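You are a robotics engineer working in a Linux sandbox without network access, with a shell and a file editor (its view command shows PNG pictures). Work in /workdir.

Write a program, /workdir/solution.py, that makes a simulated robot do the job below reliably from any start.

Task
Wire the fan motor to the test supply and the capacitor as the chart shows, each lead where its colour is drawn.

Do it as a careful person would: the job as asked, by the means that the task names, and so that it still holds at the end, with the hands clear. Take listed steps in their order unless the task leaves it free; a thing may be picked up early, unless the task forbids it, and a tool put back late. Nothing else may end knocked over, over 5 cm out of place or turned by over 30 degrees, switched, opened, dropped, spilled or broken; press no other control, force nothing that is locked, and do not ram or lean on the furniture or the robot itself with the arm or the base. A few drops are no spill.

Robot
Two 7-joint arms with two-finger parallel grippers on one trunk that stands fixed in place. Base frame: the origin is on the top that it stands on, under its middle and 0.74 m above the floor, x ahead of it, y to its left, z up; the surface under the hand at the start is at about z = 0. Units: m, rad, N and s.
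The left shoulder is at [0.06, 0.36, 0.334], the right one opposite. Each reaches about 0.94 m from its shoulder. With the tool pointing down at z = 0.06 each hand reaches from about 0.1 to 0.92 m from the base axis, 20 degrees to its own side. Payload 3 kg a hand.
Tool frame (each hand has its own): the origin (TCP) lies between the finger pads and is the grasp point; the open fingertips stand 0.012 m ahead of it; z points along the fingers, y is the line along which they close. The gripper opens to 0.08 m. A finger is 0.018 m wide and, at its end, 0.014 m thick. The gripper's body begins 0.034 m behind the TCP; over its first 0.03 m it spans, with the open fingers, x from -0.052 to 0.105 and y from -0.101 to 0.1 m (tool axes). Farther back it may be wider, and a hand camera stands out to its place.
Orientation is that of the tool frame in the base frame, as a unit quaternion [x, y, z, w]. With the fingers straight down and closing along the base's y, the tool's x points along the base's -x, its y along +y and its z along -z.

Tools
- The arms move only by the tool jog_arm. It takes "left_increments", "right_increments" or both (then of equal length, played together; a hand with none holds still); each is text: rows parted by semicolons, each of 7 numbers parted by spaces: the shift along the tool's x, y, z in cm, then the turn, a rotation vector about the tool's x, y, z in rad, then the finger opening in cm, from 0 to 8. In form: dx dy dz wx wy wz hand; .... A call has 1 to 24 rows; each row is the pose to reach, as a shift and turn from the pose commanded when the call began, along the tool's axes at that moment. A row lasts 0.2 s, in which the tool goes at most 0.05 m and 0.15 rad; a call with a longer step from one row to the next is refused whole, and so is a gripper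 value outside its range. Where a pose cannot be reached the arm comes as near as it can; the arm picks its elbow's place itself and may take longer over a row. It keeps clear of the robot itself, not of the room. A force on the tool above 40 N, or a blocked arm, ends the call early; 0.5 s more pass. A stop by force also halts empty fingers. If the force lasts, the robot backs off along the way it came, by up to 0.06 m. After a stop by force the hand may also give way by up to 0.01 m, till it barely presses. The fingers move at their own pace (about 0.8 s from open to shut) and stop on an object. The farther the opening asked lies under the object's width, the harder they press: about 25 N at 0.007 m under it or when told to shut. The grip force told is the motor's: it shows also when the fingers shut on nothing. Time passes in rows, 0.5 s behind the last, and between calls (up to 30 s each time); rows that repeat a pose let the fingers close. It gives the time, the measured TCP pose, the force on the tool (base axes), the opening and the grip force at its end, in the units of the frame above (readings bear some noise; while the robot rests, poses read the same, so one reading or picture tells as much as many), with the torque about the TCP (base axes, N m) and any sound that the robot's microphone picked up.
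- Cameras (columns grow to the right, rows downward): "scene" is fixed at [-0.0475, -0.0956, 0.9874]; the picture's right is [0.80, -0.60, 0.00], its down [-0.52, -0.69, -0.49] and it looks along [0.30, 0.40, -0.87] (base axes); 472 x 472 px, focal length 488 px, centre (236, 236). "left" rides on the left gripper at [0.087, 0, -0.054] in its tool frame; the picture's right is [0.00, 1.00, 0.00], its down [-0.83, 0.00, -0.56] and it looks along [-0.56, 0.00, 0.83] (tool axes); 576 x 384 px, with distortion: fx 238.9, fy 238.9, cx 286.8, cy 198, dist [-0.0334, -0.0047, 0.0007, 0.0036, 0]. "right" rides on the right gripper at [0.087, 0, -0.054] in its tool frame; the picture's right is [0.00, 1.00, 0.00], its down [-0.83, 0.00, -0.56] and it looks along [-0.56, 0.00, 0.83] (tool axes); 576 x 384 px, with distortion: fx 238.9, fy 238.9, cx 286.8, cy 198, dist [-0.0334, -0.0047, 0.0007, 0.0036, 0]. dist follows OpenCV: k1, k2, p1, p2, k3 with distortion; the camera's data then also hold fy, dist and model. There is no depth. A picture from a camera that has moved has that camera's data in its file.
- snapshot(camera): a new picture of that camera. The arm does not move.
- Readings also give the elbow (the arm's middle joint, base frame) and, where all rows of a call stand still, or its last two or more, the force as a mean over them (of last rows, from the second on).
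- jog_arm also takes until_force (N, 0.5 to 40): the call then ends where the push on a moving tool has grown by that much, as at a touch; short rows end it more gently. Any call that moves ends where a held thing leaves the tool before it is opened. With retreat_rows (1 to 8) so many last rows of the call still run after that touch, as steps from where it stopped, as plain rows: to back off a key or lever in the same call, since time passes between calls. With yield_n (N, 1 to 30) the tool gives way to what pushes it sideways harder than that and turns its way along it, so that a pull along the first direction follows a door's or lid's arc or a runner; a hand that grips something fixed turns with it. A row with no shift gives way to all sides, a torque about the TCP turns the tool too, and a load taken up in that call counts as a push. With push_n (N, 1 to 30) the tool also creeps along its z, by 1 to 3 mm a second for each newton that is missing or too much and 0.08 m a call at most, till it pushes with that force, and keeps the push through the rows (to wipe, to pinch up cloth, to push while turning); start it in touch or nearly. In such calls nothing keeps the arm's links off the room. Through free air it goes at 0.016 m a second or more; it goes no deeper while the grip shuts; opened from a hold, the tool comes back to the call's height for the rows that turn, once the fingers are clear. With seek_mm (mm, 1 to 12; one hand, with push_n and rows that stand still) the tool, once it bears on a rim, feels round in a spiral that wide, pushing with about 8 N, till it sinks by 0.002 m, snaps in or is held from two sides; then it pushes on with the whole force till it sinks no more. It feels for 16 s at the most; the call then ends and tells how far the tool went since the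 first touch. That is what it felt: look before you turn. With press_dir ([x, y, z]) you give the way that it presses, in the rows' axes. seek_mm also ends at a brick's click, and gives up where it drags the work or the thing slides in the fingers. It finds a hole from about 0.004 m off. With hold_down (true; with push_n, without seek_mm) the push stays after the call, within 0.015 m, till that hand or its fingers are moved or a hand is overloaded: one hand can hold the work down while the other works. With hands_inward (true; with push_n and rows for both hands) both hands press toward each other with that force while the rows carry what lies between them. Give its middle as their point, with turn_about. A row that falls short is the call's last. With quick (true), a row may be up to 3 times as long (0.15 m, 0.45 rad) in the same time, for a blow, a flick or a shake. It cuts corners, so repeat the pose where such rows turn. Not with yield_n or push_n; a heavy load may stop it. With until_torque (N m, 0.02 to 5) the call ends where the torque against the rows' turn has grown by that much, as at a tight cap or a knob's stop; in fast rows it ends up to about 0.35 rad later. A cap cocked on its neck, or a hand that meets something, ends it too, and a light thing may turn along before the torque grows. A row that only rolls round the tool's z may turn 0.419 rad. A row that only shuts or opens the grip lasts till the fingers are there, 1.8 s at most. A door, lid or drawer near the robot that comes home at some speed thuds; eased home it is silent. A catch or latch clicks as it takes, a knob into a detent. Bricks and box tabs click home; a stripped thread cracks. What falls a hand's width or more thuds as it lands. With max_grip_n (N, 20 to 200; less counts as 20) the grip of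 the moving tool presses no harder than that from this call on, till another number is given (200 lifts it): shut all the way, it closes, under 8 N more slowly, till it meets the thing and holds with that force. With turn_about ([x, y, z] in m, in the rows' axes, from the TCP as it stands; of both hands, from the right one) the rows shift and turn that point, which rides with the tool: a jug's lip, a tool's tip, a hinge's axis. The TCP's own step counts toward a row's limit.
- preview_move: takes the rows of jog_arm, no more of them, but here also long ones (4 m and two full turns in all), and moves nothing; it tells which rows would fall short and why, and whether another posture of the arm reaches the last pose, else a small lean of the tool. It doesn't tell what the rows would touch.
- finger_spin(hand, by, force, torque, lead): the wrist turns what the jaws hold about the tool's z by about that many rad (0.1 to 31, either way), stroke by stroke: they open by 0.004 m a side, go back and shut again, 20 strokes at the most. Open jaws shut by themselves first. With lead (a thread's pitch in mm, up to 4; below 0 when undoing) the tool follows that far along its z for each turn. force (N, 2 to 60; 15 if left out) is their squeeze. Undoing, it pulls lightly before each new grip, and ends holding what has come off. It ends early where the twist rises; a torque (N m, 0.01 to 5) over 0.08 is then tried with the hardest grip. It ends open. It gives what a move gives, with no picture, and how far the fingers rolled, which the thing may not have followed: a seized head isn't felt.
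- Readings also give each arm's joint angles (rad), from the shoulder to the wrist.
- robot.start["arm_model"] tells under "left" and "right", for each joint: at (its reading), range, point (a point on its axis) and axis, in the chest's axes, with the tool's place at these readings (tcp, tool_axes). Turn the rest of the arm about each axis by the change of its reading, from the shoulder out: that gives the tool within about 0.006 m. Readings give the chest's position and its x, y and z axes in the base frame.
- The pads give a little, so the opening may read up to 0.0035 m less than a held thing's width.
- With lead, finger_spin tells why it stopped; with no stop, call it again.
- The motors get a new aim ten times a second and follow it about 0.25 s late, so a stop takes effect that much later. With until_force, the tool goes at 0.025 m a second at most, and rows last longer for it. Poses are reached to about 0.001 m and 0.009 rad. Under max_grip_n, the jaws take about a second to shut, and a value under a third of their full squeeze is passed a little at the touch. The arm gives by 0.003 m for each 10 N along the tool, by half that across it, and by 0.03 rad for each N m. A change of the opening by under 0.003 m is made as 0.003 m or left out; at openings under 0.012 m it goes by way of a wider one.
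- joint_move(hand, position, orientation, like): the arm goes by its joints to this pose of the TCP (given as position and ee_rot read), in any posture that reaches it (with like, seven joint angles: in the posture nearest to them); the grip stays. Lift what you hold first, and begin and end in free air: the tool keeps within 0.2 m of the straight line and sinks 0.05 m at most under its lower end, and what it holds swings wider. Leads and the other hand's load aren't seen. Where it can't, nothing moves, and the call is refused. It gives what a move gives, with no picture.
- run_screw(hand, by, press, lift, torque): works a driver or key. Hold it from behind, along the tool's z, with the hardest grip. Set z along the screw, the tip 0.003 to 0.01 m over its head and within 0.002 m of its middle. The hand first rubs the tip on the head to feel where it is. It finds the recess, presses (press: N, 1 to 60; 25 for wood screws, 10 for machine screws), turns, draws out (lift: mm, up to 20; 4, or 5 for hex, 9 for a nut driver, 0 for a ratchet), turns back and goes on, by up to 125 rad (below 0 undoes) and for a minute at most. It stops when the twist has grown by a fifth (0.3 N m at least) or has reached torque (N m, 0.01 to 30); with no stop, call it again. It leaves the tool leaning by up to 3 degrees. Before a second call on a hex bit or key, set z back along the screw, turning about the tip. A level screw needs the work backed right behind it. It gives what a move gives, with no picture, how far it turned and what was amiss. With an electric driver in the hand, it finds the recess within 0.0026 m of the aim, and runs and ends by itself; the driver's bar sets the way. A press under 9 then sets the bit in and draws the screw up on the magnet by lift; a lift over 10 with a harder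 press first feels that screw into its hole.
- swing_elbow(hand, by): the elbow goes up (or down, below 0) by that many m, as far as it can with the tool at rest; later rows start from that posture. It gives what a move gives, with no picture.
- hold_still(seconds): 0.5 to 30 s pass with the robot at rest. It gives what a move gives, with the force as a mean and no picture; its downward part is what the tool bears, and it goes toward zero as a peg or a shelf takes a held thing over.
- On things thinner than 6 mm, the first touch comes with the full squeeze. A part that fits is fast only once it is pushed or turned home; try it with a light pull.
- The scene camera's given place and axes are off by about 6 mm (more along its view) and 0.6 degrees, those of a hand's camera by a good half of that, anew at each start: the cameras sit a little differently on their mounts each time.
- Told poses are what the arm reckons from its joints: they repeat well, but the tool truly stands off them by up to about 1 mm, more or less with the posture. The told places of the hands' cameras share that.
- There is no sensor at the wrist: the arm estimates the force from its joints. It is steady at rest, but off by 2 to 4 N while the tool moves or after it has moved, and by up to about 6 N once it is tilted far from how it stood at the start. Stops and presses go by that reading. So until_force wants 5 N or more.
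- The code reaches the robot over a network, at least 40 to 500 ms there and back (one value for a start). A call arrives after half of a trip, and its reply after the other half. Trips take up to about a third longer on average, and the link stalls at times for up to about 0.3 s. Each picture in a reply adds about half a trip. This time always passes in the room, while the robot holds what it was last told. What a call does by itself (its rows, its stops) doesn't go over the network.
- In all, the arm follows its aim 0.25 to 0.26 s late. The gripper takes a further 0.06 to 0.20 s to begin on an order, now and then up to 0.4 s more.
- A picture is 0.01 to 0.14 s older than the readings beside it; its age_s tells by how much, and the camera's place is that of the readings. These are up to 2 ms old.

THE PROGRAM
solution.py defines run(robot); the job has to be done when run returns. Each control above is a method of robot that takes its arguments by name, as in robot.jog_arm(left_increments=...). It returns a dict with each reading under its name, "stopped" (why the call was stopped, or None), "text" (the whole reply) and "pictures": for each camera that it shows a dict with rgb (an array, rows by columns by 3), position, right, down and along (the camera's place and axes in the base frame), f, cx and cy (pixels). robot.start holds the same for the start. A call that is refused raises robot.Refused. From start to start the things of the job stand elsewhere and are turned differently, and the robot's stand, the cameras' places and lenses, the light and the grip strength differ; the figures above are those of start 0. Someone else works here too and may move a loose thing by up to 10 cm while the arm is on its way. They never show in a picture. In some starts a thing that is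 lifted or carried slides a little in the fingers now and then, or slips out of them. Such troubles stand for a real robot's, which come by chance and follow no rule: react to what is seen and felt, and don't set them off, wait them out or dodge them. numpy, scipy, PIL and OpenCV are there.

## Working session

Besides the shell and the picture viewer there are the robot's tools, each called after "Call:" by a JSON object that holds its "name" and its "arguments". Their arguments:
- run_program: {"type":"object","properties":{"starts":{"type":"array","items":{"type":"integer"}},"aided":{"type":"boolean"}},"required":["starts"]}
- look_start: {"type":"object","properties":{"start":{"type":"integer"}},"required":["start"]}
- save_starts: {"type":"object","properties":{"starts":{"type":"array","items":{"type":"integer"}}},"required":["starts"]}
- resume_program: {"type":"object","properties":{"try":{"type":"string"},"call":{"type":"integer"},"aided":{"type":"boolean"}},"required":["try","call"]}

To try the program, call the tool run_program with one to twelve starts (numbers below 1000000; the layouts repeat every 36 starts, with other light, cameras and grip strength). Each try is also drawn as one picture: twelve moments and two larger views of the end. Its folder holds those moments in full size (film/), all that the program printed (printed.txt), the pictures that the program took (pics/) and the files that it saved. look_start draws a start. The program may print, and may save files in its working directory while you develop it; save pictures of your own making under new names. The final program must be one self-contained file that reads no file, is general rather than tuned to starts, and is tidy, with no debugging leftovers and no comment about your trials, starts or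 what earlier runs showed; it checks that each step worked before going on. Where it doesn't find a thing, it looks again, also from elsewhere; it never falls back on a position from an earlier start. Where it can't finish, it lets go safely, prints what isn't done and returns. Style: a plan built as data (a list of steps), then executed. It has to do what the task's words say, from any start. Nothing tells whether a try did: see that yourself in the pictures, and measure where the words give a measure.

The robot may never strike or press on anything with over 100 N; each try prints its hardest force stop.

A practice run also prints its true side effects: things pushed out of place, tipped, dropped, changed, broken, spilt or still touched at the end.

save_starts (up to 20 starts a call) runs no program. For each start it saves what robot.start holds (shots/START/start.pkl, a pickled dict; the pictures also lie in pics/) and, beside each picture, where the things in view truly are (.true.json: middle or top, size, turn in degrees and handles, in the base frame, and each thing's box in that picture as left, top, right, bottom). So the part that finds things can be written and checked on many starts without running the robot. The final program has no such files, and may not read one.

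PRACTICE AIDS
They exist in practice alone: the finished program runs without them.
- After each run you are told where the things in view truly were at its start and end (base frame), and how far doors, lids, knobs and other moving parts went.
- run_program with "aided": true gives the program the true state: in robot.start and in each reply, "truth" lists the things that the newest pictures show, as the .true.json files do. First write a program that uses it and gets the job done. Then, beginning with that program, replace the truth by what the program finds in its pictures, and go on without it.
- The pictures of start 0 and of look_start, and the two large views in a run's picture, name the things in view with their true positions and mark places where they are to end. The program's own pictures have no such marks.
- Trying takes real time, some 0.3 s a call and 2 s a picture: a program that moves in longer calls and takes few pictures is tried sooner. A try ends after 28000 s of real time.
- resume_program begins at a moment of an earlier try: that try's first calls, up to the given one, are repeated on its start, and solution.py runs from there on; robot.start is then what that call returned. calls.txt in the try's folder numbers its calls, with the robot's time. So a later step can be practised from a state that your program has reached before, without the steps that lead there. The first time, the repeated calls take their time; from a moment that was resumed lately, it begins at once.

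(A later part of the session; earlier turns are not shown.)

```bash
cd /workdir && cat src/vision.py src/leads.py
```

```text
# ---------------------------------------------------------------- pictures

class View:
    """A hand camera's picture; mount corrects the camera's told place and axes."""

    def __init__(self, picture, mount=np.zeros(6)):
        self.rgb = np.asarray(picture["rgb"], np.float32)
        self.told_axes = Rotation.from_matrix(np.array([picture[k] for k in ("right", "down", "along")]).T).as_matrix()
        self.told_position = np.array(picture["position"], float)
        self.focal = np.array([picture["f"], picture.get("fy", picture["f"])])
        self.centre = np.array([picture["cx"], picture["cy"]]) - 0.5
        self.lens = np.array(picture.get("dist", np.zeros(5)), float)
        self.correct(mount)

    def correct(self, mount):
        self.position = self.told_position + self.told_axes @ mount[:3]
        self.axes = self.told_axes @ Rotation.from_rotvec(mount[3:]).as_matrix()

    def bend(self, xy):
        k1, k2, p1, p2, k3 = self.lens
        x, y = xy[..., 0], xy[..., 1]
        r2 = np.minimum(x * x + y * y, 3.0)
        k = 1 + r2 * (k1 + r2 * (k2 + r2 * k3))
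        return np.stack([x * k + 2 * p1 * x * y + p2 * (r2 + 2 * x * x),
                         y * k + 2 * p2 * x * y + p1 * (r2 + 2 * y * y)], -1)

    def project(self, points):
        local = (points - self.position) @ self.axes
        return self.bend(local[..., :2] / np.maximum(local[..., 2:], 1e-4)) * self.focal + self.centre

    def rays(self, pixels):
        bent = (np.asarray(pixels, float) - self.centre) / self.focal
        xy = bent.copy()
        for _ in range(10):
            xy += bent - self.bend(xy)
        return np.concatenate([xy, np.ones_like(xy[..., :1])], -1) @ self.axes.T

    def on_plane(self, pixels, point, normal):
        rays = self.rays(pixels)
        return self.position + rays * ((point - self.position) @ normal / (rays @ normal))[..., None]

    def sample(self, image, points, outside=np.nan):
        """The image's values where the points show in it."""
        pixels = np.clip(self.project(points), -10, 5000).astype(np.float32)
        flat = pixels.reshape(-1, 2)
        flat = np.resize(flat, (len(flat) // 1000 + 1, 1000, 2))
        values = cv2.remap(image, flat, None, cv2.INTER_LINEAR, borderValue=(outside,) * 3)
        count = pixels.size // 2
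        return values.reshape((-1,) + image.shape[2:])[:count].reshape(pixels.shape[:-1] + image.shape[2:])


# ---------------------------------------------------------------- sockets

RING = 0.0097
SOCKET_HEIGHT = 0.042


def circle(radius, count, normal=EX):
    angle = np.arange(count) * 2 * PI / count
    return radius * (np.cos(angle)[:, None] * np.cross(EZ, normal) + np.sin(angle)[:, None] * EZ)


def whiteness(view):
    return np.log(view.rgb[..., 0] + view.rgb[..., 1] + 12)


def fit_ring(view, guess, normal=EX, reach=0.003):
    """The middle and radius of a socket's pale ring in the plane through the guess, and how much of it shows."""
    image = whiteness(view)
    spokes = circle(1.0, 48, normal)
    middle, radius = guess.copy(), RING
    for span in (reach, 0.0015):
        radii = radius + np.arange(-span - 0.001, span + 0.001, 0.0001)
        values = np.nan_to_num(view.sample(image, middle + spokes[:, None] * radii[:, None]), nan=9.0)
        slope = -ndimage.gaussian_filter1d(np.exp(values), 4, axis=1, order=1)[:, 10:-10]
        peak = slope.argmax(1) + 10
        rows = np.arange(len(spokes))
        clear = (values[rows, peak - 10] - values[rows, peak + 9] > 0.25) & (values.max(1) < 8)
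        if clear.sum() < 12:
            return None
        design, found = np.c_[spokes[clear] @ np.cross(EZ, normal), spokes[clear, 2], np.ones(clear.sum())], radii[peak][clear]
        weight = np.ones(len(found))
        for scale in (0.001, 0.0007, 0.0005, 0.0003, 0.0003, 0.0003):
            fit = np.linalg.lstsq(design * weight[:, None], found * weight, rcond=None)[0]
            weight = 1 / (1 + ((design @ fit - found) / scale) ** 2)
        middle, radius = middle + fit[0] * np.cross(EZ, normal) + fit[1] * EZ, fit[2]
    return middle, radius, (np.abs(design @ fit - found) < 0.0005).sum() / len(spokes)


def find_rings(view, low, high):
    """Pale rings with a dark hole on upright faces that look toward the robot, between two corners."""
    image = whiteness(view)
    x, y = np.meshgrid(np.arange(low[0], high[0], 0.001), np.arange(low[1], high[1], 0.001), indexing="ij")
    spots = np.stack([x, y, np.full_like(x, SOCKET_HEIGHT)], -1)
    pale = np.sort(view.sample(image, spots[:, :, None] + circle(0.65 * RING, 12)), -1)[..., 1]
    around = np.sort(view.sample(image, spots[:, :, None] + circle(1.3 * RING, 12)), -1)[..., -3]
    score = np.nan_to_num(np.minimum(pale - around, 1.5 * (pale - view.sample(image, spots))))
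    score[-unit(view.position - spots)[..., 0] < 0.3] = 0
    rings = []
    for spot in spots[(score == ndimage.maximum_filter(score, 15)) & (score > 0.2)]:
        ring = fit_ring(view, spot)
        if ring and ring[2] > 0.6 and abs(ring[1] / RING - 1) < 0.2 and all(norm(ring[0] - r[0]) > 0.01 for r in rings):
            rings.append(ring)
    return rings


# ---------------------------------------------------------------- leads

COLOURS = ("red", "black", "yellow", "blue")
PIN, BODY, BOOT, HALF = 0.018, 0.028, 0.014, 0.0065
BENCH = np.array([[-0.1, -0.16], [0.62, 1.0]])

# The outline of a plug's body, pin along x: points (x, y), their outward normals and their weights.
OUTLINE = np.array([(-x, s * HALF, 0, s, 1) for x in np.linspace(0.003, BODY - 0.003, 6) for s in (-1, 1)]
                   + [(0, y, 1, 0, 1.5) for y in (-0.004, 0, 0.004)]
                   + [(-BODY, y, -1, 0, 1) for y in (-0.006, 0.006)])


def ramp(value, low, high):
    return np.clip((value - low) / (high - low), 0, 1)


def on_bench(points):
    return ((points[..., :2] > BENCH[0]) & (points[..., :2] < BENCH[1])).all(-1)


def tints(view):
    """Log brightness, redness and blueness of each pixel."""
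    rgb = cv2.GaussianBlur(view.rgb, (0, 0), 0.6) + 4
    return np.log(np.stack([rgb.sum(-1), rgb[..., 0] / rgb[..., 1], rgb[..., 2] / rgb[..., 1]], -1))


def colour_maps(view):
    """How much each pixel looks like each lead, judged against the bench's wood; "light" is its brightness."""
    tint = tints(view)
    pixels = np.stack(np.meshgrid(np.arange(0, tint.shape[1], 6), np.arange(0, tint.shape[0], 6)), -1)
    sparse = tint[::6, ::6]
    wood = (on_bench(view.on_plane(pixels, np.zeros(3), EZ)) & (view.rays(pixels)[..., 2] < -0.3)
            & (np.abs(sparse[..., 1] - sparse[..., 2] - 0.55) < 0.3))
    light, red, blue = np.moveaxis(tint - np.median(sparse[wood] if wood.any() else sparse[0], 0), -1, 0)
    cold = blue - red
    maps = {"red": ramp(red + np.minimum(blue, 0), 0.2, 0.7),
            "yellow": ramp((-blue - np.maximum(red, 0)) + 0.8 * ramp(light, 0.3, 0.7) * ramp(-blue - red, -0.05, 0.15), 0.25, 0.9),
            "blue": ramp(cold, 0.6, 1.2),
            "black": ramp(cold, 0.08, 0.36) * ramp(cold, 0.95, 0.7) * ramp(light, 0.6, 0.2),
            "light": light}
    return {name: image.astype(np.float32) for name, image in maps.items()}


def place(spots, points):
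    """Points given in a plug's frame, for plugs that lie at spots (x, y, yaw)."""
    cos, sin = np.cos(spots[..., 2:]), np.sin(spots[..., 2:])
    x, y = spots[..., :1] + cos * points[:, 0] - sin * points[:, 1], spots[..., 1:2] + sin * points[:, 0] + cos * points[:, 1]
    return np.stack([x, y, np.full_like(x, HALF)], -1)


def outline_match(view, image, spots, blur):
    """For plugs at the spots: how well a colour ends at each point of their outlines."""
    edge = place(spots, OUTLINE)
    normal = place(spots, OUTLINE[:, :2] + OUTLINE[:, 2:4]) - edge
    edge[..., 2] -= HALF * np.sign(np.einsum("...i,...i", normal, view.position - edge))
    return sum(view.sample(image, edge - normal * d, 0.0) - view.sample(image, edge + normal * d, 1.0)
               for d in (blur, 2 * blur)) / 2


def pin_match(view, light, spots):
    """How much a bright pin stands out before plugs at the spots."""
    points = grid((0.006, 0.009, 0.012, 0.015), (-0.0045, -0.0012, 0, 0.0012, 0.0045))
    values = view.sample(light, place(spots, points), 0.0).reshape(spots.shape[:-1] + (4, 5))
    return np.tanh(2 * (values[..., 1:4].mean(-1) - (values[..., 0] + values[..., 4]) / 2).clip(0)).mean(-1)


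def fit_plug(view, maps, colour, middle):
    """The spot of the plug whose body lies about the middle, and how sure that is."""
    blur = max(0.001, 0.9 * norm(view.position - np.r_[middle, 0]) / view.focal[0])
    boot = np.array([(-BODY - 0.004, 0), (-BODY - 0.008, 0), (-BODY - 0.012, 0)])

    def matches(spots, blur):
        return (outline_match(view, maps[colour], spots, blur), pin_match(view, maps["light"], spots),
                view.sample(maps[colour], place(spots, boot), 0.0).mean(-1))

    def best(spots, blur):
        outline, pin, tail = matches(spots, blur)
        return spots[(np.average(outline, 1, OUTLINE[:, 4]) + 0.3 * pin + 0.3 * tail).argmax()]

    x, y, yaw = grid(np.arange(-0.009, 0.01, 0.003) + BODY / 2, (-0.002, 0, 0.002), np.arange(48) * PI / 24).T
    spot = best(np.c_[middle + x[:, None] * np.c_[np.cos(yaw), np.sin(yaw)] + y[:, None] * np.c_[-np.sin(yaw), np.cos(yaw)], yaw],
                max(blur, 0.0015))
    for size in (1, 0.5, 0.5, 0.25, 0.12):
        spot = best(spot + grid(*[np.arange(-2, 3)] * 3) * [0.0012, 0.0012, 0.06] * size, blur)
    outline, pin, tail = matches(spot, blur)
    sides = min(outline[OUTLINE[:, 3] == side].mean() for side in (-1, 1))
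    return spot, 0.6 * sides + 0.15 * outline[OUTLINE[:, 2] == 1].mean() + 0.25 * pin + 0.15 * tail


def find_plugs(view, maps, colour, hidden, least=0.5):
    """The spots (x, y, yaw) of the plugs of a colour that lie on the bench, surest first."""
    x, y = np.meshgrid(np.arange(*BENCH[:, 0], 0.002), np.arange(*BENCH[:, 1], 0.002), indexing="ij")
    points = np.stack([x, y, np.full_like(x, HALF)], -1)
    image = (view.sample(maps[colour], points, 0.0) * (unit(view.position - points)[..., 2] > 0.4)).astype(np.float32)
    thick = cv2.GaussianBlur(image, (0, 0), 2) - 0.7 * cv2.GaussianBlur(image, (0, 0), 7)
    peaks = np.argwhere((thick == ndimage.maximum_filter(thick, 9)) & (thick > 0.15))
    peaks = sorted(peaks[~hidden(points[peaks[:, 0], peaks[:, 1]])], key=lambda peak: -thick[tuple(peak)])
    plugs = []
    for spot, sure in sorted((fit_plug(view, maps, colour, points[i, j, :2]) for i, j in peaks[:12]), key=lambda fit: -fit[1]):
        if sure > least and all(norm(middle_of(spot) - middle_of(known)) > 0.012 for known, _ in plugs):
            plugs.append((spot, sure))
    return plugs


def middle_of(spot):
    return place(spot, np.array([(-BODY / 2, 0)]))[0]
```

```bash
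cd /workdir && cat src/panels.py; cat my/dev.py; cat my/fake.py; cat my/survey.py
```

```text
# ---------------------------------------------------------------- the three panels

# The sockets from left to right, as the chart draws them too: name, panel and offset from the panel's middle.
SOCKETS = (("LIVE", 0, 0.02), ("NEUTRAL", 0, -0.02),
           ("COMMON", 1, 0.06), ("MAIN", 1, 0.02), ("LINK", 1, -0.02), ("START", 1, -0.06),
           ("FEED", 2, 0.02), ("OUT", 2, -0.02))
NAMES, PANEL, ALONG = (np.array(column) for column in zip(*SOCKETS))
PANEL_GAPS = np.array([0.155, 0.0, -0.265])
PAD_CORNER = np.array([0.009, 0.0087, -0.0058])


def socket_places(panels):
    """The mouths of the sockets, from the (x, y) of the panels' faces."""
    return np.c_[panels[PANEL, 0], panels[PANEL, 1] + ALONG, np.full(len(PANEL), SOCKET_HEIGHT)]


def match_panels(rings):
    """Rough places of the panels that explain most rings, and how many sockets were seen."""
    pattern = socket_places(np.c_[np.zeros(3), PANEL_GAPS])[:, :2]
    shifts = (rings[:, None, :2] - pattern).reshape(-1, 2)
    near = norm(shifts[:, None, None] + pattern[:, None] - rings[:, :2]) < 0.015
    best = (near.any(2).sum(1) + 0.01 * near.sum((1, 2))).argmax()
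    sockets, seen = np.nonzero(near[best])
    return (rings[seen, :2] - pattern[sockets]).mean(0) + np.c_[np.zeros(3), PANEL_GAPS], len(set(sockets))


def sight_sockets(view, panels):
    """The sockets whose rings show clearly near their expected places, as (number, pixel)."""
    sightings = []
    for number, mouth in enumerate(socket_places(panels)):
        if unit(mouth - view.position)[0] > 0.3 and norm(mouth - view.position) < 0.45:
            ring = fit_ring(view, mouth, reach=0.004)
            ring = ring and fit_ring(view, ring[0])
            if ring and ring[2] > 0.75 and abs(ring[1] / RING - 1) < 0.15:
                sightings.append((number, view.project(ring[0])))
    return sightings


def sight_pads(view, position, axes, opening):
    """The corners where the dark pads meet the white fingers, as (point, pixel)."""
    image, sightings = whiteness(view), []
    for side in (-1, 1):
        corner = (PAD_CORNER + EY * opening / 2) * [1, side, 1]
        edges = np.r_[np.linspace(0.002, 0.015, 8)[:, None] * EZ, np.linspace(0.002, 0.012, 8)[:, None] * -EX]
        spot, across = corner, EY * side * 0.0007
        for step in (0.0005, 0.0001):
            spots = spot + grid(np.arange(-26, 27), np.arange(-26, 27), [0]) * step
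            points = spots[:, None] + edges
            rise = (view.sample(image, position + (points + across) @ axes.T, 0.0)
                    - view.sample(image, position + (points - across) @ axes.T, 9.0))
            score = np.sqrt(np.maximum(rise, 0)).reshape(-1, 2, 8).mean(2).prod(1)
            spot = spots[score.argmax()]
        if score.max() > 0.3:
            sightings.append((position + axes @ corner, view.project(position + axes @ spot)))
    return sightings


def adjust(sightings, panels):
    """The panels' places and the cameras' mounts that best explain sightings (hand, view, socket or point, pixel)."""
    def misses(values):
        mounts, places = dict(zip(HANDS, values[:12].reshape(2, 6))), values[12:].reshape(3, 2)
        mouths, out = socket_places(places), []
        for hand, view, seen, pixel in sightings:
            view.correct(mounts[hand])
            point = seen if np.ndim(seen) else mouths[seen]
            out.append((view.project(point) - pixel) / (0.1 + 0.06 / norm(point - view.position)))
        return np.concatenate(out + [values[:12] / np.tile([0.0035] * 3 + [0.006] * 3, 2),
                                     (places - panels).ravel() / 0.03])

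    values = least_squares(misses, np.r_[np.zeros(12), panels.ravel()], loss="soft_l1", x_scale=0.003).x
    global LAST; LAST = misses(values)
    return values[12:].reshape(3, 2), dict(zip(HANDS, values[:12].reshape(2, 6)))


def easel_frame(panels):
    """The middle of the chart's lower edge, and its axes: x up the sheet, y to the left."""
    return np.r_[panels[1] + [0.151, -0.05], 0.14], turn(1, -np.radians(68))


def furniture(panels):
    """The fixed things round the panels, as obstacles."""
    supply, motor, capacitor = np.c_[panels, np.zeros(3)]
    return [Box((0, -0.055, 0), (0.078, 0.055, 0.126), supply), Box((0, -0.055, 0), (0.14, 0.055, 0.004), supply),
            Box((0, -0.085, 0), (0.028, 0.085, 0.086), motor), Box((0, -0.085, 0), (0.14, 0.085, 0.004), motor),
            Box((0.04, -0.025, 0.04), (0.13, 0.064, 0.13), motor, round_about=1),
            Box((0.05, -0.025, 0), (0.12, 0.064, 0.06), motor), Box((0.08, -0.08, 0.08), (0.09, 0, 0.09), motor),
            Box((0, -0.049, 0), (0.028, 0.049, 0.086), capacitor), Box((0, -0.049, 0), (0.14, 0.049, 0.004), capacitor),
            Box((0.035, -0.019, 0), (0.073, 0.019, 0.118), capacitor, round_about=2),
            Box((0, -0.22, -0.02), (0.3, 0.22, 0), *easel_frame(panels)),
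            Box((0.18, -0.225, 0), (0.33, -0.195, 0.15), motor), Box((0.18, 0.115, 0), (0.33, 0.145, 0.15), motor),
            Box((-2, 0.53, 0), (2, 1, 2), motor), Box((-0.09, -1.3, 0), (0.6, -0.62, 0.15), motor),
            Box((0.14, -1.3, 0), (0.6, -0.59, 0.27), motor)]


def read_chart(view, panels):
    """The colour that the chart draws at each socket, or None if its row of dots is not all seen."""
    origin, axes = easel_frame(panels)
    up, left = np.meshgrid(np.arange(0.01, 0.28, 0.001), np.arange(0.21, -0.21, -0.001), indexing="ij")
    tint = view.sample(tints(view), origin + np.stack([up, left, 0 * up], -1) @ axes.T)
    light, red, blue = np.moveaxis(np.nan_to_num(tint - np.nanmedian(tint, (0, 1))), -1, 0)
    inks = {"red": red > 0.55, "yellow": (blue < -0.55) & (red < 0.45), "blue": blue - red > 0.6,
            "black": (light < -0.65) & (np.abs(red) < 0.25) & (np.abs(blue) < 0.25)}
    dots = []
    for colour, ink in inks.items():
        depth = ndimage.distance_transform_edt(ink)
        labels, count = ndimage.label(depth > 5)
        dots += [(*ndimage.center_of_mass(labels == i), colour) for i in range(1, count + 1) if depth[labels == i].max() < 11]
    for level, _, _ in dots:
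        row = [colour for height, _, colour in sorted(dots, key=lambda dot: dot[1]) if abs(height - level) < 7]
        if sorted(row) == sorted(COLOURS * 2):
            return dict(zip(NAMES, row))
    return None
import glob,json,sys,time,pickle,os
for f in ('src/core','src/motion','src/vision','src/leads','src/panels'): exec(open(f'/workdir/{f}.py').read())
np.set_printoptions(precision=4,suppress=True,linewidth=170)
def load(f):
    d=json.load(open(f[:-4]+'.json')); d['rgb']=cv2.imread(f)[:,:,::-1]; return d
def pics(run,cam='left'): return [f for f in sorted(glob.glob(f'/workdir/runs/{run}/pics/*_{cam}.png')) if '/000_' not in f]
def truth_plugs(n):
    out={}
    for f in glob.glob(f'/workdir/shots/{n%36}/pics/*.true.json')+glob.glob(f'/workdir/runs/007_start{n}/pics/*.true.json'):
        for t in json.load(open(f))['things']:
            if t['name'].endswith(' plug') and 'yaw' in t:
                d=heading(np.radians(t['yaw']+90)); out[tuple(np.round(t['centre'][:2],2))]=(t['name'].split()[0],np.array(t['centre'])*[1,1,0]+[0,0,.0065]+.012*d,np.arctan2(d[1],d[0]))
    return list(out.values())
OFFS={**{n:(0,0) for n in range(36)},4:(-.05,-.05),32:(-.05,0),10:(-.05,.05),27:(-.05,.05),29:(-.05,.05),2:(0,-.05),11:(0,-.05),25:(0,-.05)}
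def draw(v,items,name=None,k=1):
    im=(255*(v.rgb/255)**.8).astype(np.uint8)[:,:,::-1].copy()
    if k!=1: im=cv2.resize(im,None,fx=k,fy=k,interpolation=cv2.INTER_CUBIC)
    for spot,txt in items:
        P=(v.project(place(spot,np.array([(.018,0),(0,0),(0,.0065),(-.028,.0065),(-.028,-.0065),(0,-.0065),(0,0)])))+.5)*k-.5
        cv2.polylines(im,[np.round(P*8).astype(np.int32)],False,(0,255,0),1,cv2.LINE_AA,3); cv2.putText(im,txt,tuple(int(a) for a in P[0]+6),0,.35,(255,255,255),1)
    if name: cv2.putText(im,name,(3,12),0,.45,(0,255,255),1)
    return im
def sheet(ims,cols,f='/workdir/my/z.png'):
    ims=list(ims)
    while len(ims)%cols: ims.append(ims[0]*0)
    cv2.imwrite(f,np.vstack([np.hstack(ims[i:i+cols]) for i in range(0,len(ims),cols)]))
def crop(v,spot,txt='',half=.04,S=250,img=None):
    c=v.project(place(spot,np.array([(-.01,0)])))[0]; h=max(int(half*v.focal[0]/abs((place(spot,np.zeros((1,2)))[0]-v.position)@v.axes[:,2])),12); k=S/(2*h); x0,y0=int(c[0])-h,int(c[1])-h
    src=(255*(v.rgb/255)**.8).astype(np.uint8)[:,:,::-1] if img is None else cv2.cvtColor((np.clip(img,0,1)*255).astype(np.uint8),cv2.COLOR_GRAY2BGR)
    im=cv2.resize(cv2.copyMakeBorder(src,400,400,400,400,0)[y0+400:y0+400+2*h,x0+400:x0+400+2*h],(S,S),interpolation=cv2.INTER_CUBIC)
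    P=(v.project(place(spot,np.array([(.018,0),(0,.0065),(-.028,.0065),(-.028,-.0065),(0,-.0065)])))+.5-[x0,y0])*k-.5
    for p in P: cv2.circle(im,tuple(int(round(a)) for a in p),1,(0,255,0),-1)
    cv2.putText(im,txt,(3,12),0,.4,(0,255,255),1); return im
def overlay(v,B,k=2,g=.7):
    im=cv2.resize((255*(v.rgb/255)**g).astype(np.uint8)[:,:,::-1],None,fx=k,fy=k,interpolation=cv2.INTER_CUBIC)
    def line(P):
        if (((P-v.position)@v.axes[:,2])<.03).any(): return
        cv2.polylines(im,[np.round(((v.project(P)+.5)*k-.5)*8).astype(np.int32)],False,(0,255,0),1,cv2.LINE_AA,3)
    for b in B:
        if b.round_about is not None:
            a=np.linspace(0,2*PI,30); j=b.round_about
            for s in (-1,1):
                L=np.zeros((30,3)); L[:,j]=s*b.half[j]; L[:,j-1]=np.cos(a)*b.half[j-1]; L[:,j-2]=np.sin(a)*b.half[j-1]; line(b.middle+L@b.axes.T)
            continue
        for j in range(3):
            for s in ((1,1),(1,-1),(-1,1),(-1,-1)):
                L=np.zeros((8,3)); L[:,j]=np.linspace(-1,1,8); L[:,j-1],L[:,j-2]=s; line(b.middle+(L*b.half)@b.axes.T)
    return im
import pickle,copy
class Fake:
    class Refused(Exception): pass
    def __init__(s,n):
        s.start=pickle.load(open(f'/workdir/shots/{n}/start.pkl','rb')); s.st={k:v for k,v in s.start.items() if k!='pictures'}; s.n=0
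    def joint_move(s,hand,position,orientation,like):
        s.st=dict(s.st); s.st[hand+'_position']=position; s.st[hand+'_ee_rot']=orientation; s.st[hand+'_joint angles']=like; s.n+=1
        return s.st
    def snapshot(s,camera):
        print('snap',camera,np.round(s.st[camera+'_position'],3),np.round(s.st[camera+'_joint angles'],2),s.n); return s.start
CAM=np.array([.087,0,-.054])
def views(target,dists,elevs,azs,rolls=(0,)):
    # camera looks at target from azimuth az (direction of looking), elevation el below horizontal
    out=[]
    for i,d in enumerate(dists):
        for j,el in enumerate(elevs):
            for k,az in enumerate(azs):
                for r in rolls:
                    R=turn(2,az)@turn(1,el)@turn(0,r)@turn(1,-np.radians(56))@tool_axes(0,0)
                    look=R@np.array([-.56,0,.83]); c=np.array(target)-look*d
                    out.append((c-R@CAM,R,.3*(i+j)+.1*k+.2*abs(r)))
    return out
def run(robot):
    import time
    b=Body(robot); rad=np.radians
    b.obstacles=[Box((.2,.15,0),(.45,.75,.135)),Box((-.17,.17,-.02),(.19,.72,.29),(.45,0,.14),turn(1,-rad(68))) if 0 else Box((0,.17,-.02),(.3,.73,.03),(.39,0,.14),turn(1,-rad(68))),Box((-1,1.02,0),(1,1.2,2)),Box((.17,-.8,0),(.8,-.13,.15)),Box((.4,-.8,0),(.8,-.1,.27)),Box((.68,-1,0),(.8,1.2,2))]
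    def eye(c,t,rolls=(0,.3,-.3),offs=(0,.2,-.2)):
        out=[]
        for dc in ((0,0,0),(0,0,.02),(.015,0,0),(0,.02*np.sign(c[1]-.36),0),(0,.03*np.sign(c[1]-.36),.03)):
            cc=np.array(c)+dc; d=unit(np.array(t)-cc)
            for r in rolls:
                for o in offs:
                    R=turn(2,np.arctan2(d[1],d[0]))@turn(1,-np.arcsin(d[2])+o)@turn(0,r)@turn(1,-np.radians(56))@DOWN
                    out.append((cc-R@CAM,R,norm(np.array(dc))*15+.3*abs(r)+.5*abs(o)))
        return out
    def look(h,poses):
        try:
            b.reach(h,poses,room=.008); b.picture(h)
        except Trouble as e: print(e)
    look('right',views((.3,.1,0),(.33,),rad([80,70]),rad([90,60,120,30])))
    b.reach('right',[(np.array([.4,-.2,.42]),DOWN,0)])
    look('left',views((.25,.78,0),(.38,),rad([80,70]),rad([0,20,-20,40])))
    look('left',eye((.08,.62,.3),(.45,.48,.2)))
    look('left',eye((.05,.68,.18),(.25,.58,.04)))
    look('left',eye((.06,.6,.15),(.25,.53,.04),offs=(0.1,.3,-.1)))
    look('left',eye((.11,.13,.2),(.25,.25,.04)))
    look('left',eye((.08,.16,.16),(.25,.27,.04),offs=(0.1,.3,-.1)))
    look('left',views((.22,.13,0),(.33,),rad([85,75]),rad([0,20,-20,40,-40])))
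```

View /workdir/start0/pics/000_scene.png

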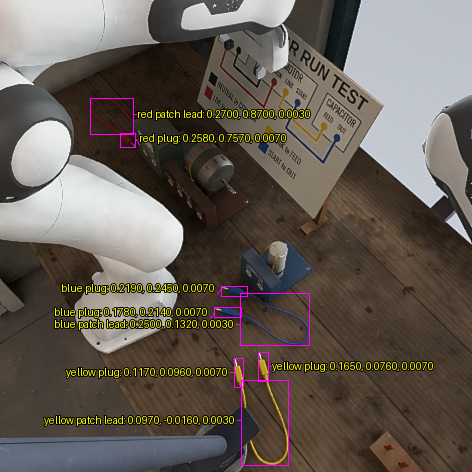

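```bash
cd /workdir && cat my/exp.py; cat my/m.py; cat my/zz.py; ls runs | head -50; ls runs/007_start0/pics; cat runs/008_start5/printed.txt | head -60
```

```text
rad=np.radians
S=dict(LIVE=.665,NEUT=.625,COMM=.55,MAIN=.51,LINK=.47,START=.43,FEED=.245,OUT=.205)
def boxes(ox,oy):
    o=(.26+ox,oy,0)
    return [Box((0,.59,0),(.078,.70,.126),o),Box((0,.405,0),(.028,.58,.086),o),Box((.04,.465,0),(.13,.56,.128),o),Box((.078,.41,0.07),(.094,.47,.095),o),Box((0,.175,0),(.028,.273,.086),o),Box((.025,.2,0),(.075,.25,.117),o),
      Box((0,.17,-.02),(.3,.73,.0),(.41+ox,oy,.14),turn(1,-np.radians(68))),Box((-1,1.02,0),(1,1.2,2)),Box((.17,-.8,0),(.8,-.13,.15)),Box((.4,-.8,0),(.8,-.1,.27))]
def hold(th,flip=0,g=.018):
    h=.012*np.cos(th)+.009*abs(np.sin(th))-.005
    return np.array([-g-h*np.tan(th),0,h]),turn(1,-th)@DOWN@turn(2,PI*flip)
def show(b,h,tag):
    s=b.state; t=[l for l in s['text'].split('\n') if not l.startswith(('left_','right_','chest','time','left joints','right joints'))]
    print(tag,s['time_s'],s[h+'_position'],'F',s[h+'_ft_force'],'w',s[h+'_gripper_width'],s[h+'_grasp_force'],'q',np.round(b.joints(h),2).tolist(),[x[:90] for x in t])
def plugs(b,c,h='left'):
    r=b.robot.snapshot(camera=h)
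    out=[]
    for t in r['truth']:
        if t['name']==c+' plug':
            print('  T',{k:v for k,v in t.items() if k in('centre','yaw','tilt')})
            d=heading(rad(t.get('yaw',0)+90)); out.append((np.array(t['centre'])*[1,1,0]+[0,0,.0065]+.012*d,np.arctan2(d[1],d[0])))
    return out
def goto_pair(b,h,tight,pre,R,opening,allowed=None):
    q,c=b.rate(h,tight,R,opening); q2,c2=b.rate(h,pre,R,opening)
    cc=c[:,None]+c2[None]+3*np.abs(q[:,None]-q2[None]).max(2)+.3*b.effort(h,q2)[None]
    j=cc.min(0).argmin(); print('   cost',cc.min().round(2),q2[j].round(2),np.round(b.clearance(h,q2[j],opening),3).ravel())
    b.travel(h,[q2[j]],allowed)
def pick(b,h,front,yaw,th,g=.018,flip=0):
    t,R=hold(th,flip,g); P=turn(2,yaw); p=front+P@t; R=P@R
    b.grip(h,.034)
    goto_pair(b,h,p,p+[0,0,.05],R,.034); b.picture(h)
    b.glide(h,p+[0,0,.005],R,step=.012);b.glide(h,p,R); show(b,h,'down'); b.picture(h)
    b.grip(h,0.0); show(b,h,'grip'); b.picture(h)
    b.glide(h,p+[0,0,.06],R); show(b,h,'up'); b.picture(h)
def insert(b,h,name,th,ph,g=.018,flip=0,off=(0,0,0),mode='seek',back=.024):
    t,R=hold(th,flip,g); P=turn(0,ph); home=np.array([.26,S[name],.042])+P@t+off; R=P@R
    b.opening[h]=0
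    goto_pair(b,h,home-[.03,0,0],home-[back,0,-.015],R,.013,lambda p,a:(p[:,2]<.25)&(a[:,2,2]<-.5))
    b.glide(h,home-[back,0,0],R);b.glide(h,home-[back,0,0],R); show(b,h,'pre'); print('   home',home); b.picture(h); b.robot.snapshot(camera='scene')
    d=(EX@b.axes(h)).tolist()
    if mode=='seek':
        b.jog(h,[(b.position(h),b.axes(h))]*3,push_n=25,seek_mm=4,press_dir=d); show(b,h,'seek')
    else:
        b.glide(h,home+[.004,0,0],R,step=.002,until_force=25); show(b,h,'push')
    b.picture(h)
    b.state=b.robot.hold_still(seconds=.5); show(b,h,'still')
    b.grip(h,.022); show(b,h,'open')
    b.glide(h,b.position(h)-.05*b.axes(h)[:,2]); show(b,h,'away'); b.picture(h)
    b.glide(h,b.position(h)+[-.01,0.02,.08]); b.robot.snapshot(camera='scene')
def run(robot):
    b=Body(robot); b.obstacles=boxes(0,0); h='left'
    b.reach('right',[(np.array([.4,-.2,.42]),DOWN,0)])
    b.reach(h,[(np.array([.2,.72,.25]),DOWN,0)])
    P=plugs(b,'black'); P.sort(key=lambda p:-p[0][0])
    pick(b,h,*P[0],rad(25))
    keep=b.obstacles[0]; b.obstacles[0]=Box((.275,.59,0),(.34,.7,.126))
    insert(b,h,'NEUT',rad(25),0)
    b.obstacles[0]=keep
    b.reach(h,[(np.array([.3,.1,.25]),DOWN,0)])
    P=plugs(b,'blue'); P.sort(key=lambda p:-p[0][0])
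    pick(b,h,*P[0],rad(15))
    insert(b,h,'START',rad(15),rad(-25))
    b.reach('right',[(np.array([.3,.1,.25]),tool_axes(1.57),0)]); plugs(b,'blue','right')
import sys,glob,cv2,numpy as np
# usage: m.py cols scale gamma files...
cols=int(sys.argv[1]);k=float(sys.argv[2]);g=float(sys.argv[3]);fs=sys.argv[4:]
ims=[]
for f in fs:
    im=cv2.imread(f); im=(255*(im/255.)**g).astype(np.uint8)
    if im.shape[:2]!=(384,576):
        s=min(384/im.shape[0],576/im.shape[1]); a=cv2.resize(im,None,fx=s,fy=s,interpolation=cv2.INTER_AREA); im=np.zeros((384,576,3),np.uint8); im[:a.shape[0],:a.shape[1]]=a
    im=cv2.resize(im,None,fx=k,fy=k,interpolation=cv2.INTER_CUBIC if k>1 else cv2.INTER_AREA); cv2.putText(im,f.split('/')[-3][-8:]+' '+f.split('/')[-1][:-4],(3,14),0,.5,(0,255,0),1); ims.append(im)
while len(ims)%cols: ims.append(ims[0]*0)
cv2.imwrite('/workdir/my/z.png',np.vstack([np.hstack(ims[i:i+cols]) for i in range(0,len(ims),cols)]))
import sys,cv2,numpy as np
# usage: zz.py cols size gamma file:cx:cy:half ...
cols=int(sys.argv[1]);S=int(sys.argv[2]);g=float(sys.argv[3]); ims=[]
for a in sys.argv[4:]:
    f,x,y,h=a.split(':'); x,y,h=int(x),int(y),int(h); im=cv2.copyMakeBorder(cv2.imread(f),300,300,300,300,0)
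    im=cv2.resize(im[y-h+300:y+h+300,x-h+300:x+h+300],(S,S),interpolation=cv2.INTER_CUBIC); im=(255*(im/255.)**g).astype(np.uint8)
    cv2.putText(im,f.split('/')[-3][-8:]+' '+f.split('/')[-1][:-4],(3,14),0,.45,(0,255,0),1); ims.append(im)
while len(ims)%cols: ims.append(ims[0]*0)
cv2.imwrite('/workdir/my/z.png',np.vstack([np.hstack(ims[i:i+cols]) for i in range(0,len(ims),cols)]))
002_start1
004_start0
005_start13
005_start29
006_start27
006_start29
007_start0
007_start1
007_start10
007_start11
007_start2
007_start3
007_start4
007_start5
007_start6
007_start7
007_start8
007_start9
008_start5
009_start5
010_start5
011_start5
012_start5
013_start5
014_start3
000_left.json
000_left.png
000_right.json
000_right.png
000_scene.json
000_scene.png
002_right.json
002_right.png
007_left.json
007_left.png
009_left.json
009_left.png
012_left.json
012_left.png
014_left.json
014_left.png
020_left.json
020_left.png
024_left.json
024_left.png
028_left.json
028_left.png
  T {'centre': [0.102, 0.735, 0.007], 'yaw': -171.0, 'tilt': 90}
  T {'centre': [0.154, 0.744, 0.007], 'yaw': -171.0, 'tilt': 90}
   cost 2.46 [-0.87  0.31 -0.47  2.49  0.4   0.71 -3.09] [0.136 0.054]
down 11.1 [0.153, 0.7529, 0.016] F [-1.8, -0.8, 1.0] w 0.0336 0.0 q [-0.92, 0.46, -0.38, 2.45, 0.52, 0.62, -3.18] None []
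grip 12.4 [0.1528, 0.753, 0.0161] F [-1.6, -0.9, 1.1] w 0.0122 35.0 q [-0.92, 0.46, -0.38, 2.45, 0.52, 0.62, -3.18] None []
up 13.8 [0.1528, 0.7518, 0.0757] F [-1.5, -0.5, -1.0] w 0.0122 34.9 q [-0.87, 0.27, -0.47, 2.5, 0.37, 0.74, -3.07] None []
  T {'centre': [0.102, 0.735, 0.007], 'yaw': -171.0, 'tilt': 90}
  T {'centre': [0.154, 0.743, 0.066], 'yaw': -171.0, 'tilt': 90}
   cost 2.42 [-2.1   0.36  0.68  2.75 -2.56 -0.18  1.14] [0.076 0.02 ]
DBG refused left [-2.15, 0.02, 0.66, 2.81, -2.49, -0.23, 0.76] [-1.497, 0.145, 0.08, 2.653, -1.066, 0.339, -1.155] [[0.063], [0.061]] it found no way there; nothing moved
DBG swing off left [-0.   -0.01 -0.05  0.03  0.16  0.   -0.21] None
pre 27.0 [0.2154, 0.551, 0.0518] F [-0.8, -1.2, 1.4] w 0.0122 35.4 q [-2.07, 0.4, 0.6, 2.77, -2.4, -0.13, 0.92] None []
   home [0.23901274 0.5508013  0.05115885]
seek 34.4 [0.2389, 0.551, 0.0519] F [-1.5, -1.1, 2.2] w 0.0122 34.3 q [-1.96, 0.4, 0.58, 2.75, -2.32, -0.12, 0.93] stopped in row 3 (left hand): it sank and bears again, or is held from two sides; the commanded pose is now the measured one ['the left tool went since the first touch: [0.0061, -0.0001, 0.0003]', 'heard: snap', 'stopped in row 3 (left hand): it sank and bears again, or is held from two sides; the commanded pose is now the measured one']
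still 35.6 [0.2389, 0.5509, 0.0519] F [-1.4, -1.1, 1.9] w 0.0122 35.1 q [-1.96, 0.4, 0.58, 2.75, -2.32, -0.12, 0.93] None []
open 36.6 [0.2389, 0.5509, 0.0518] F [-1.2, -0.9, 1.8] w 0.0221 0.0 q [-1.96, 0.4, 0.58, 2.75, -2.32, -0.12, 0.93] None []
away 37.8 [0.2242, 0.5545, 0.0997] F [-0.4, 0.5, -0.3] w 0.0221 0.1 q [-1.83, 0.16, 0.45, 2.78, -2.35, -0.34, 1.01] None []
  T {'centre': [0.142, 0.705, 0.007], 'yaw': 158.0, 'tilt': 90}
  T {'centre': [0.248, 0.55, 0.042], 'yaw': -90.0, 'tilt': 89}
   cost 3.27 [ 0.39 -0.86 -1.87  2.53 -1.06  1.09 -2.52] [0.112 0.013]
down 55.2 [0.1459, 0.7135, 0.0159] F [-0.6, -0.5, -0.5] w 0.034 0.0 q [0.52, -0.92, -2.04, 2.48, -1.18, 1.02, -2.47] None []
grip 56.6 [0.1458, 0.7135, 0.0159] F [-0.7, -0.6, -0.4] w 0.0122 34.9 q [0.52, -0.92, -2.04, 2.48, -1.18, 1.02, -2.47] None []
up 57.9 [0.145, 0.7127, 0.0759] F [-1.5, -1.7, -1.3] w 0.0122 35.3 q [0.37, -0.83, -1.83, 2.54, -1.03, 1.1, -2.54] None []
   cost 2.92 [ 0.85 -0.53 -1.9   2.67  2.13 -0.25 -3.28] [0.113 0.011]
pre 67.7 [0.2128, 0.6253, 0.0508] F [-3.7, 0.1, 1.5] w 0.0122 34.7 q [0.97, -0.48, -1.99, 2.72, 1.95, -0.17, -3.06] None []
   home [0.23901274 0.625      0.05119383]
push 70.7 [0.2199, 0.6252, 0.0523] F [-7.5, -0.2, 4.3] w 0.0122 34.5 q [0.99, -0.49, -1.98, 2.71, 1.94, -0.19, -3.03] stopped in row 11 (left hand): the force on the tool changed by as much as was asked; the commanded pose now lies on the row's line, as far along as the tool got ["stopped in row 11 (left hand): the force on the tool changed by as much as was asked; the commanded pose now lies on the row's line, as far along as the tool got"]
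still 72.0 [0.2196, 0.6259, 0.0517] F [-6.9, -0.4, 4.6] w 0.0122 34.7 q [1.0, -0.47, -2.0, 2.71, 1.93, -0.16, -3.02] None []
open 73.4 [0.2198, 0.6259, 0.052] F [-1.7, -0.2, -0.3] w 0.0221 0.1 q [0.99, -0.47, -1.99, 2.72, 1.93, -0.17, -3.02] None []
away 74.6 [0.2058, 0.6261, 0.0984] F [-1.3, 0.3, -0.6] w 0.0221 0.1 q [0.6, -0.68, -1.64, 2.71, 2.02, -0.45, -3.21] None []
  T {'centre': [0.222, 0.632, 0.007], 'yaw': -156.0, 'tilt': 90}
  T {'centre': [0.248, 0.55, 0.042], 'yaw': -90.0, 'tilt': 90}
```

```bash
cd /workdir && ls runs/008_start5/pics/ | grep png | tr '\n' ' '; f=$(ls runs/008_start5/pics/*_left.png | sed -n '3,11p'); python my/m.py 3 0.8 0.7 $f
```

```text
000_left.png 000_right.png 000_scene.png 003_left.png 007_left.png 011_left.png 013_left.png 015_left.png 016_left.png 026_left.png 027_scene.png 030_left.png 034_left.png 037_scene.png 041_left.png 046_left.png 049_left.png 051_left.png 053_left.png 062_left.png 063_scene.png 065_left.png 070_left.png 072_scene.png 075_left.png 
```

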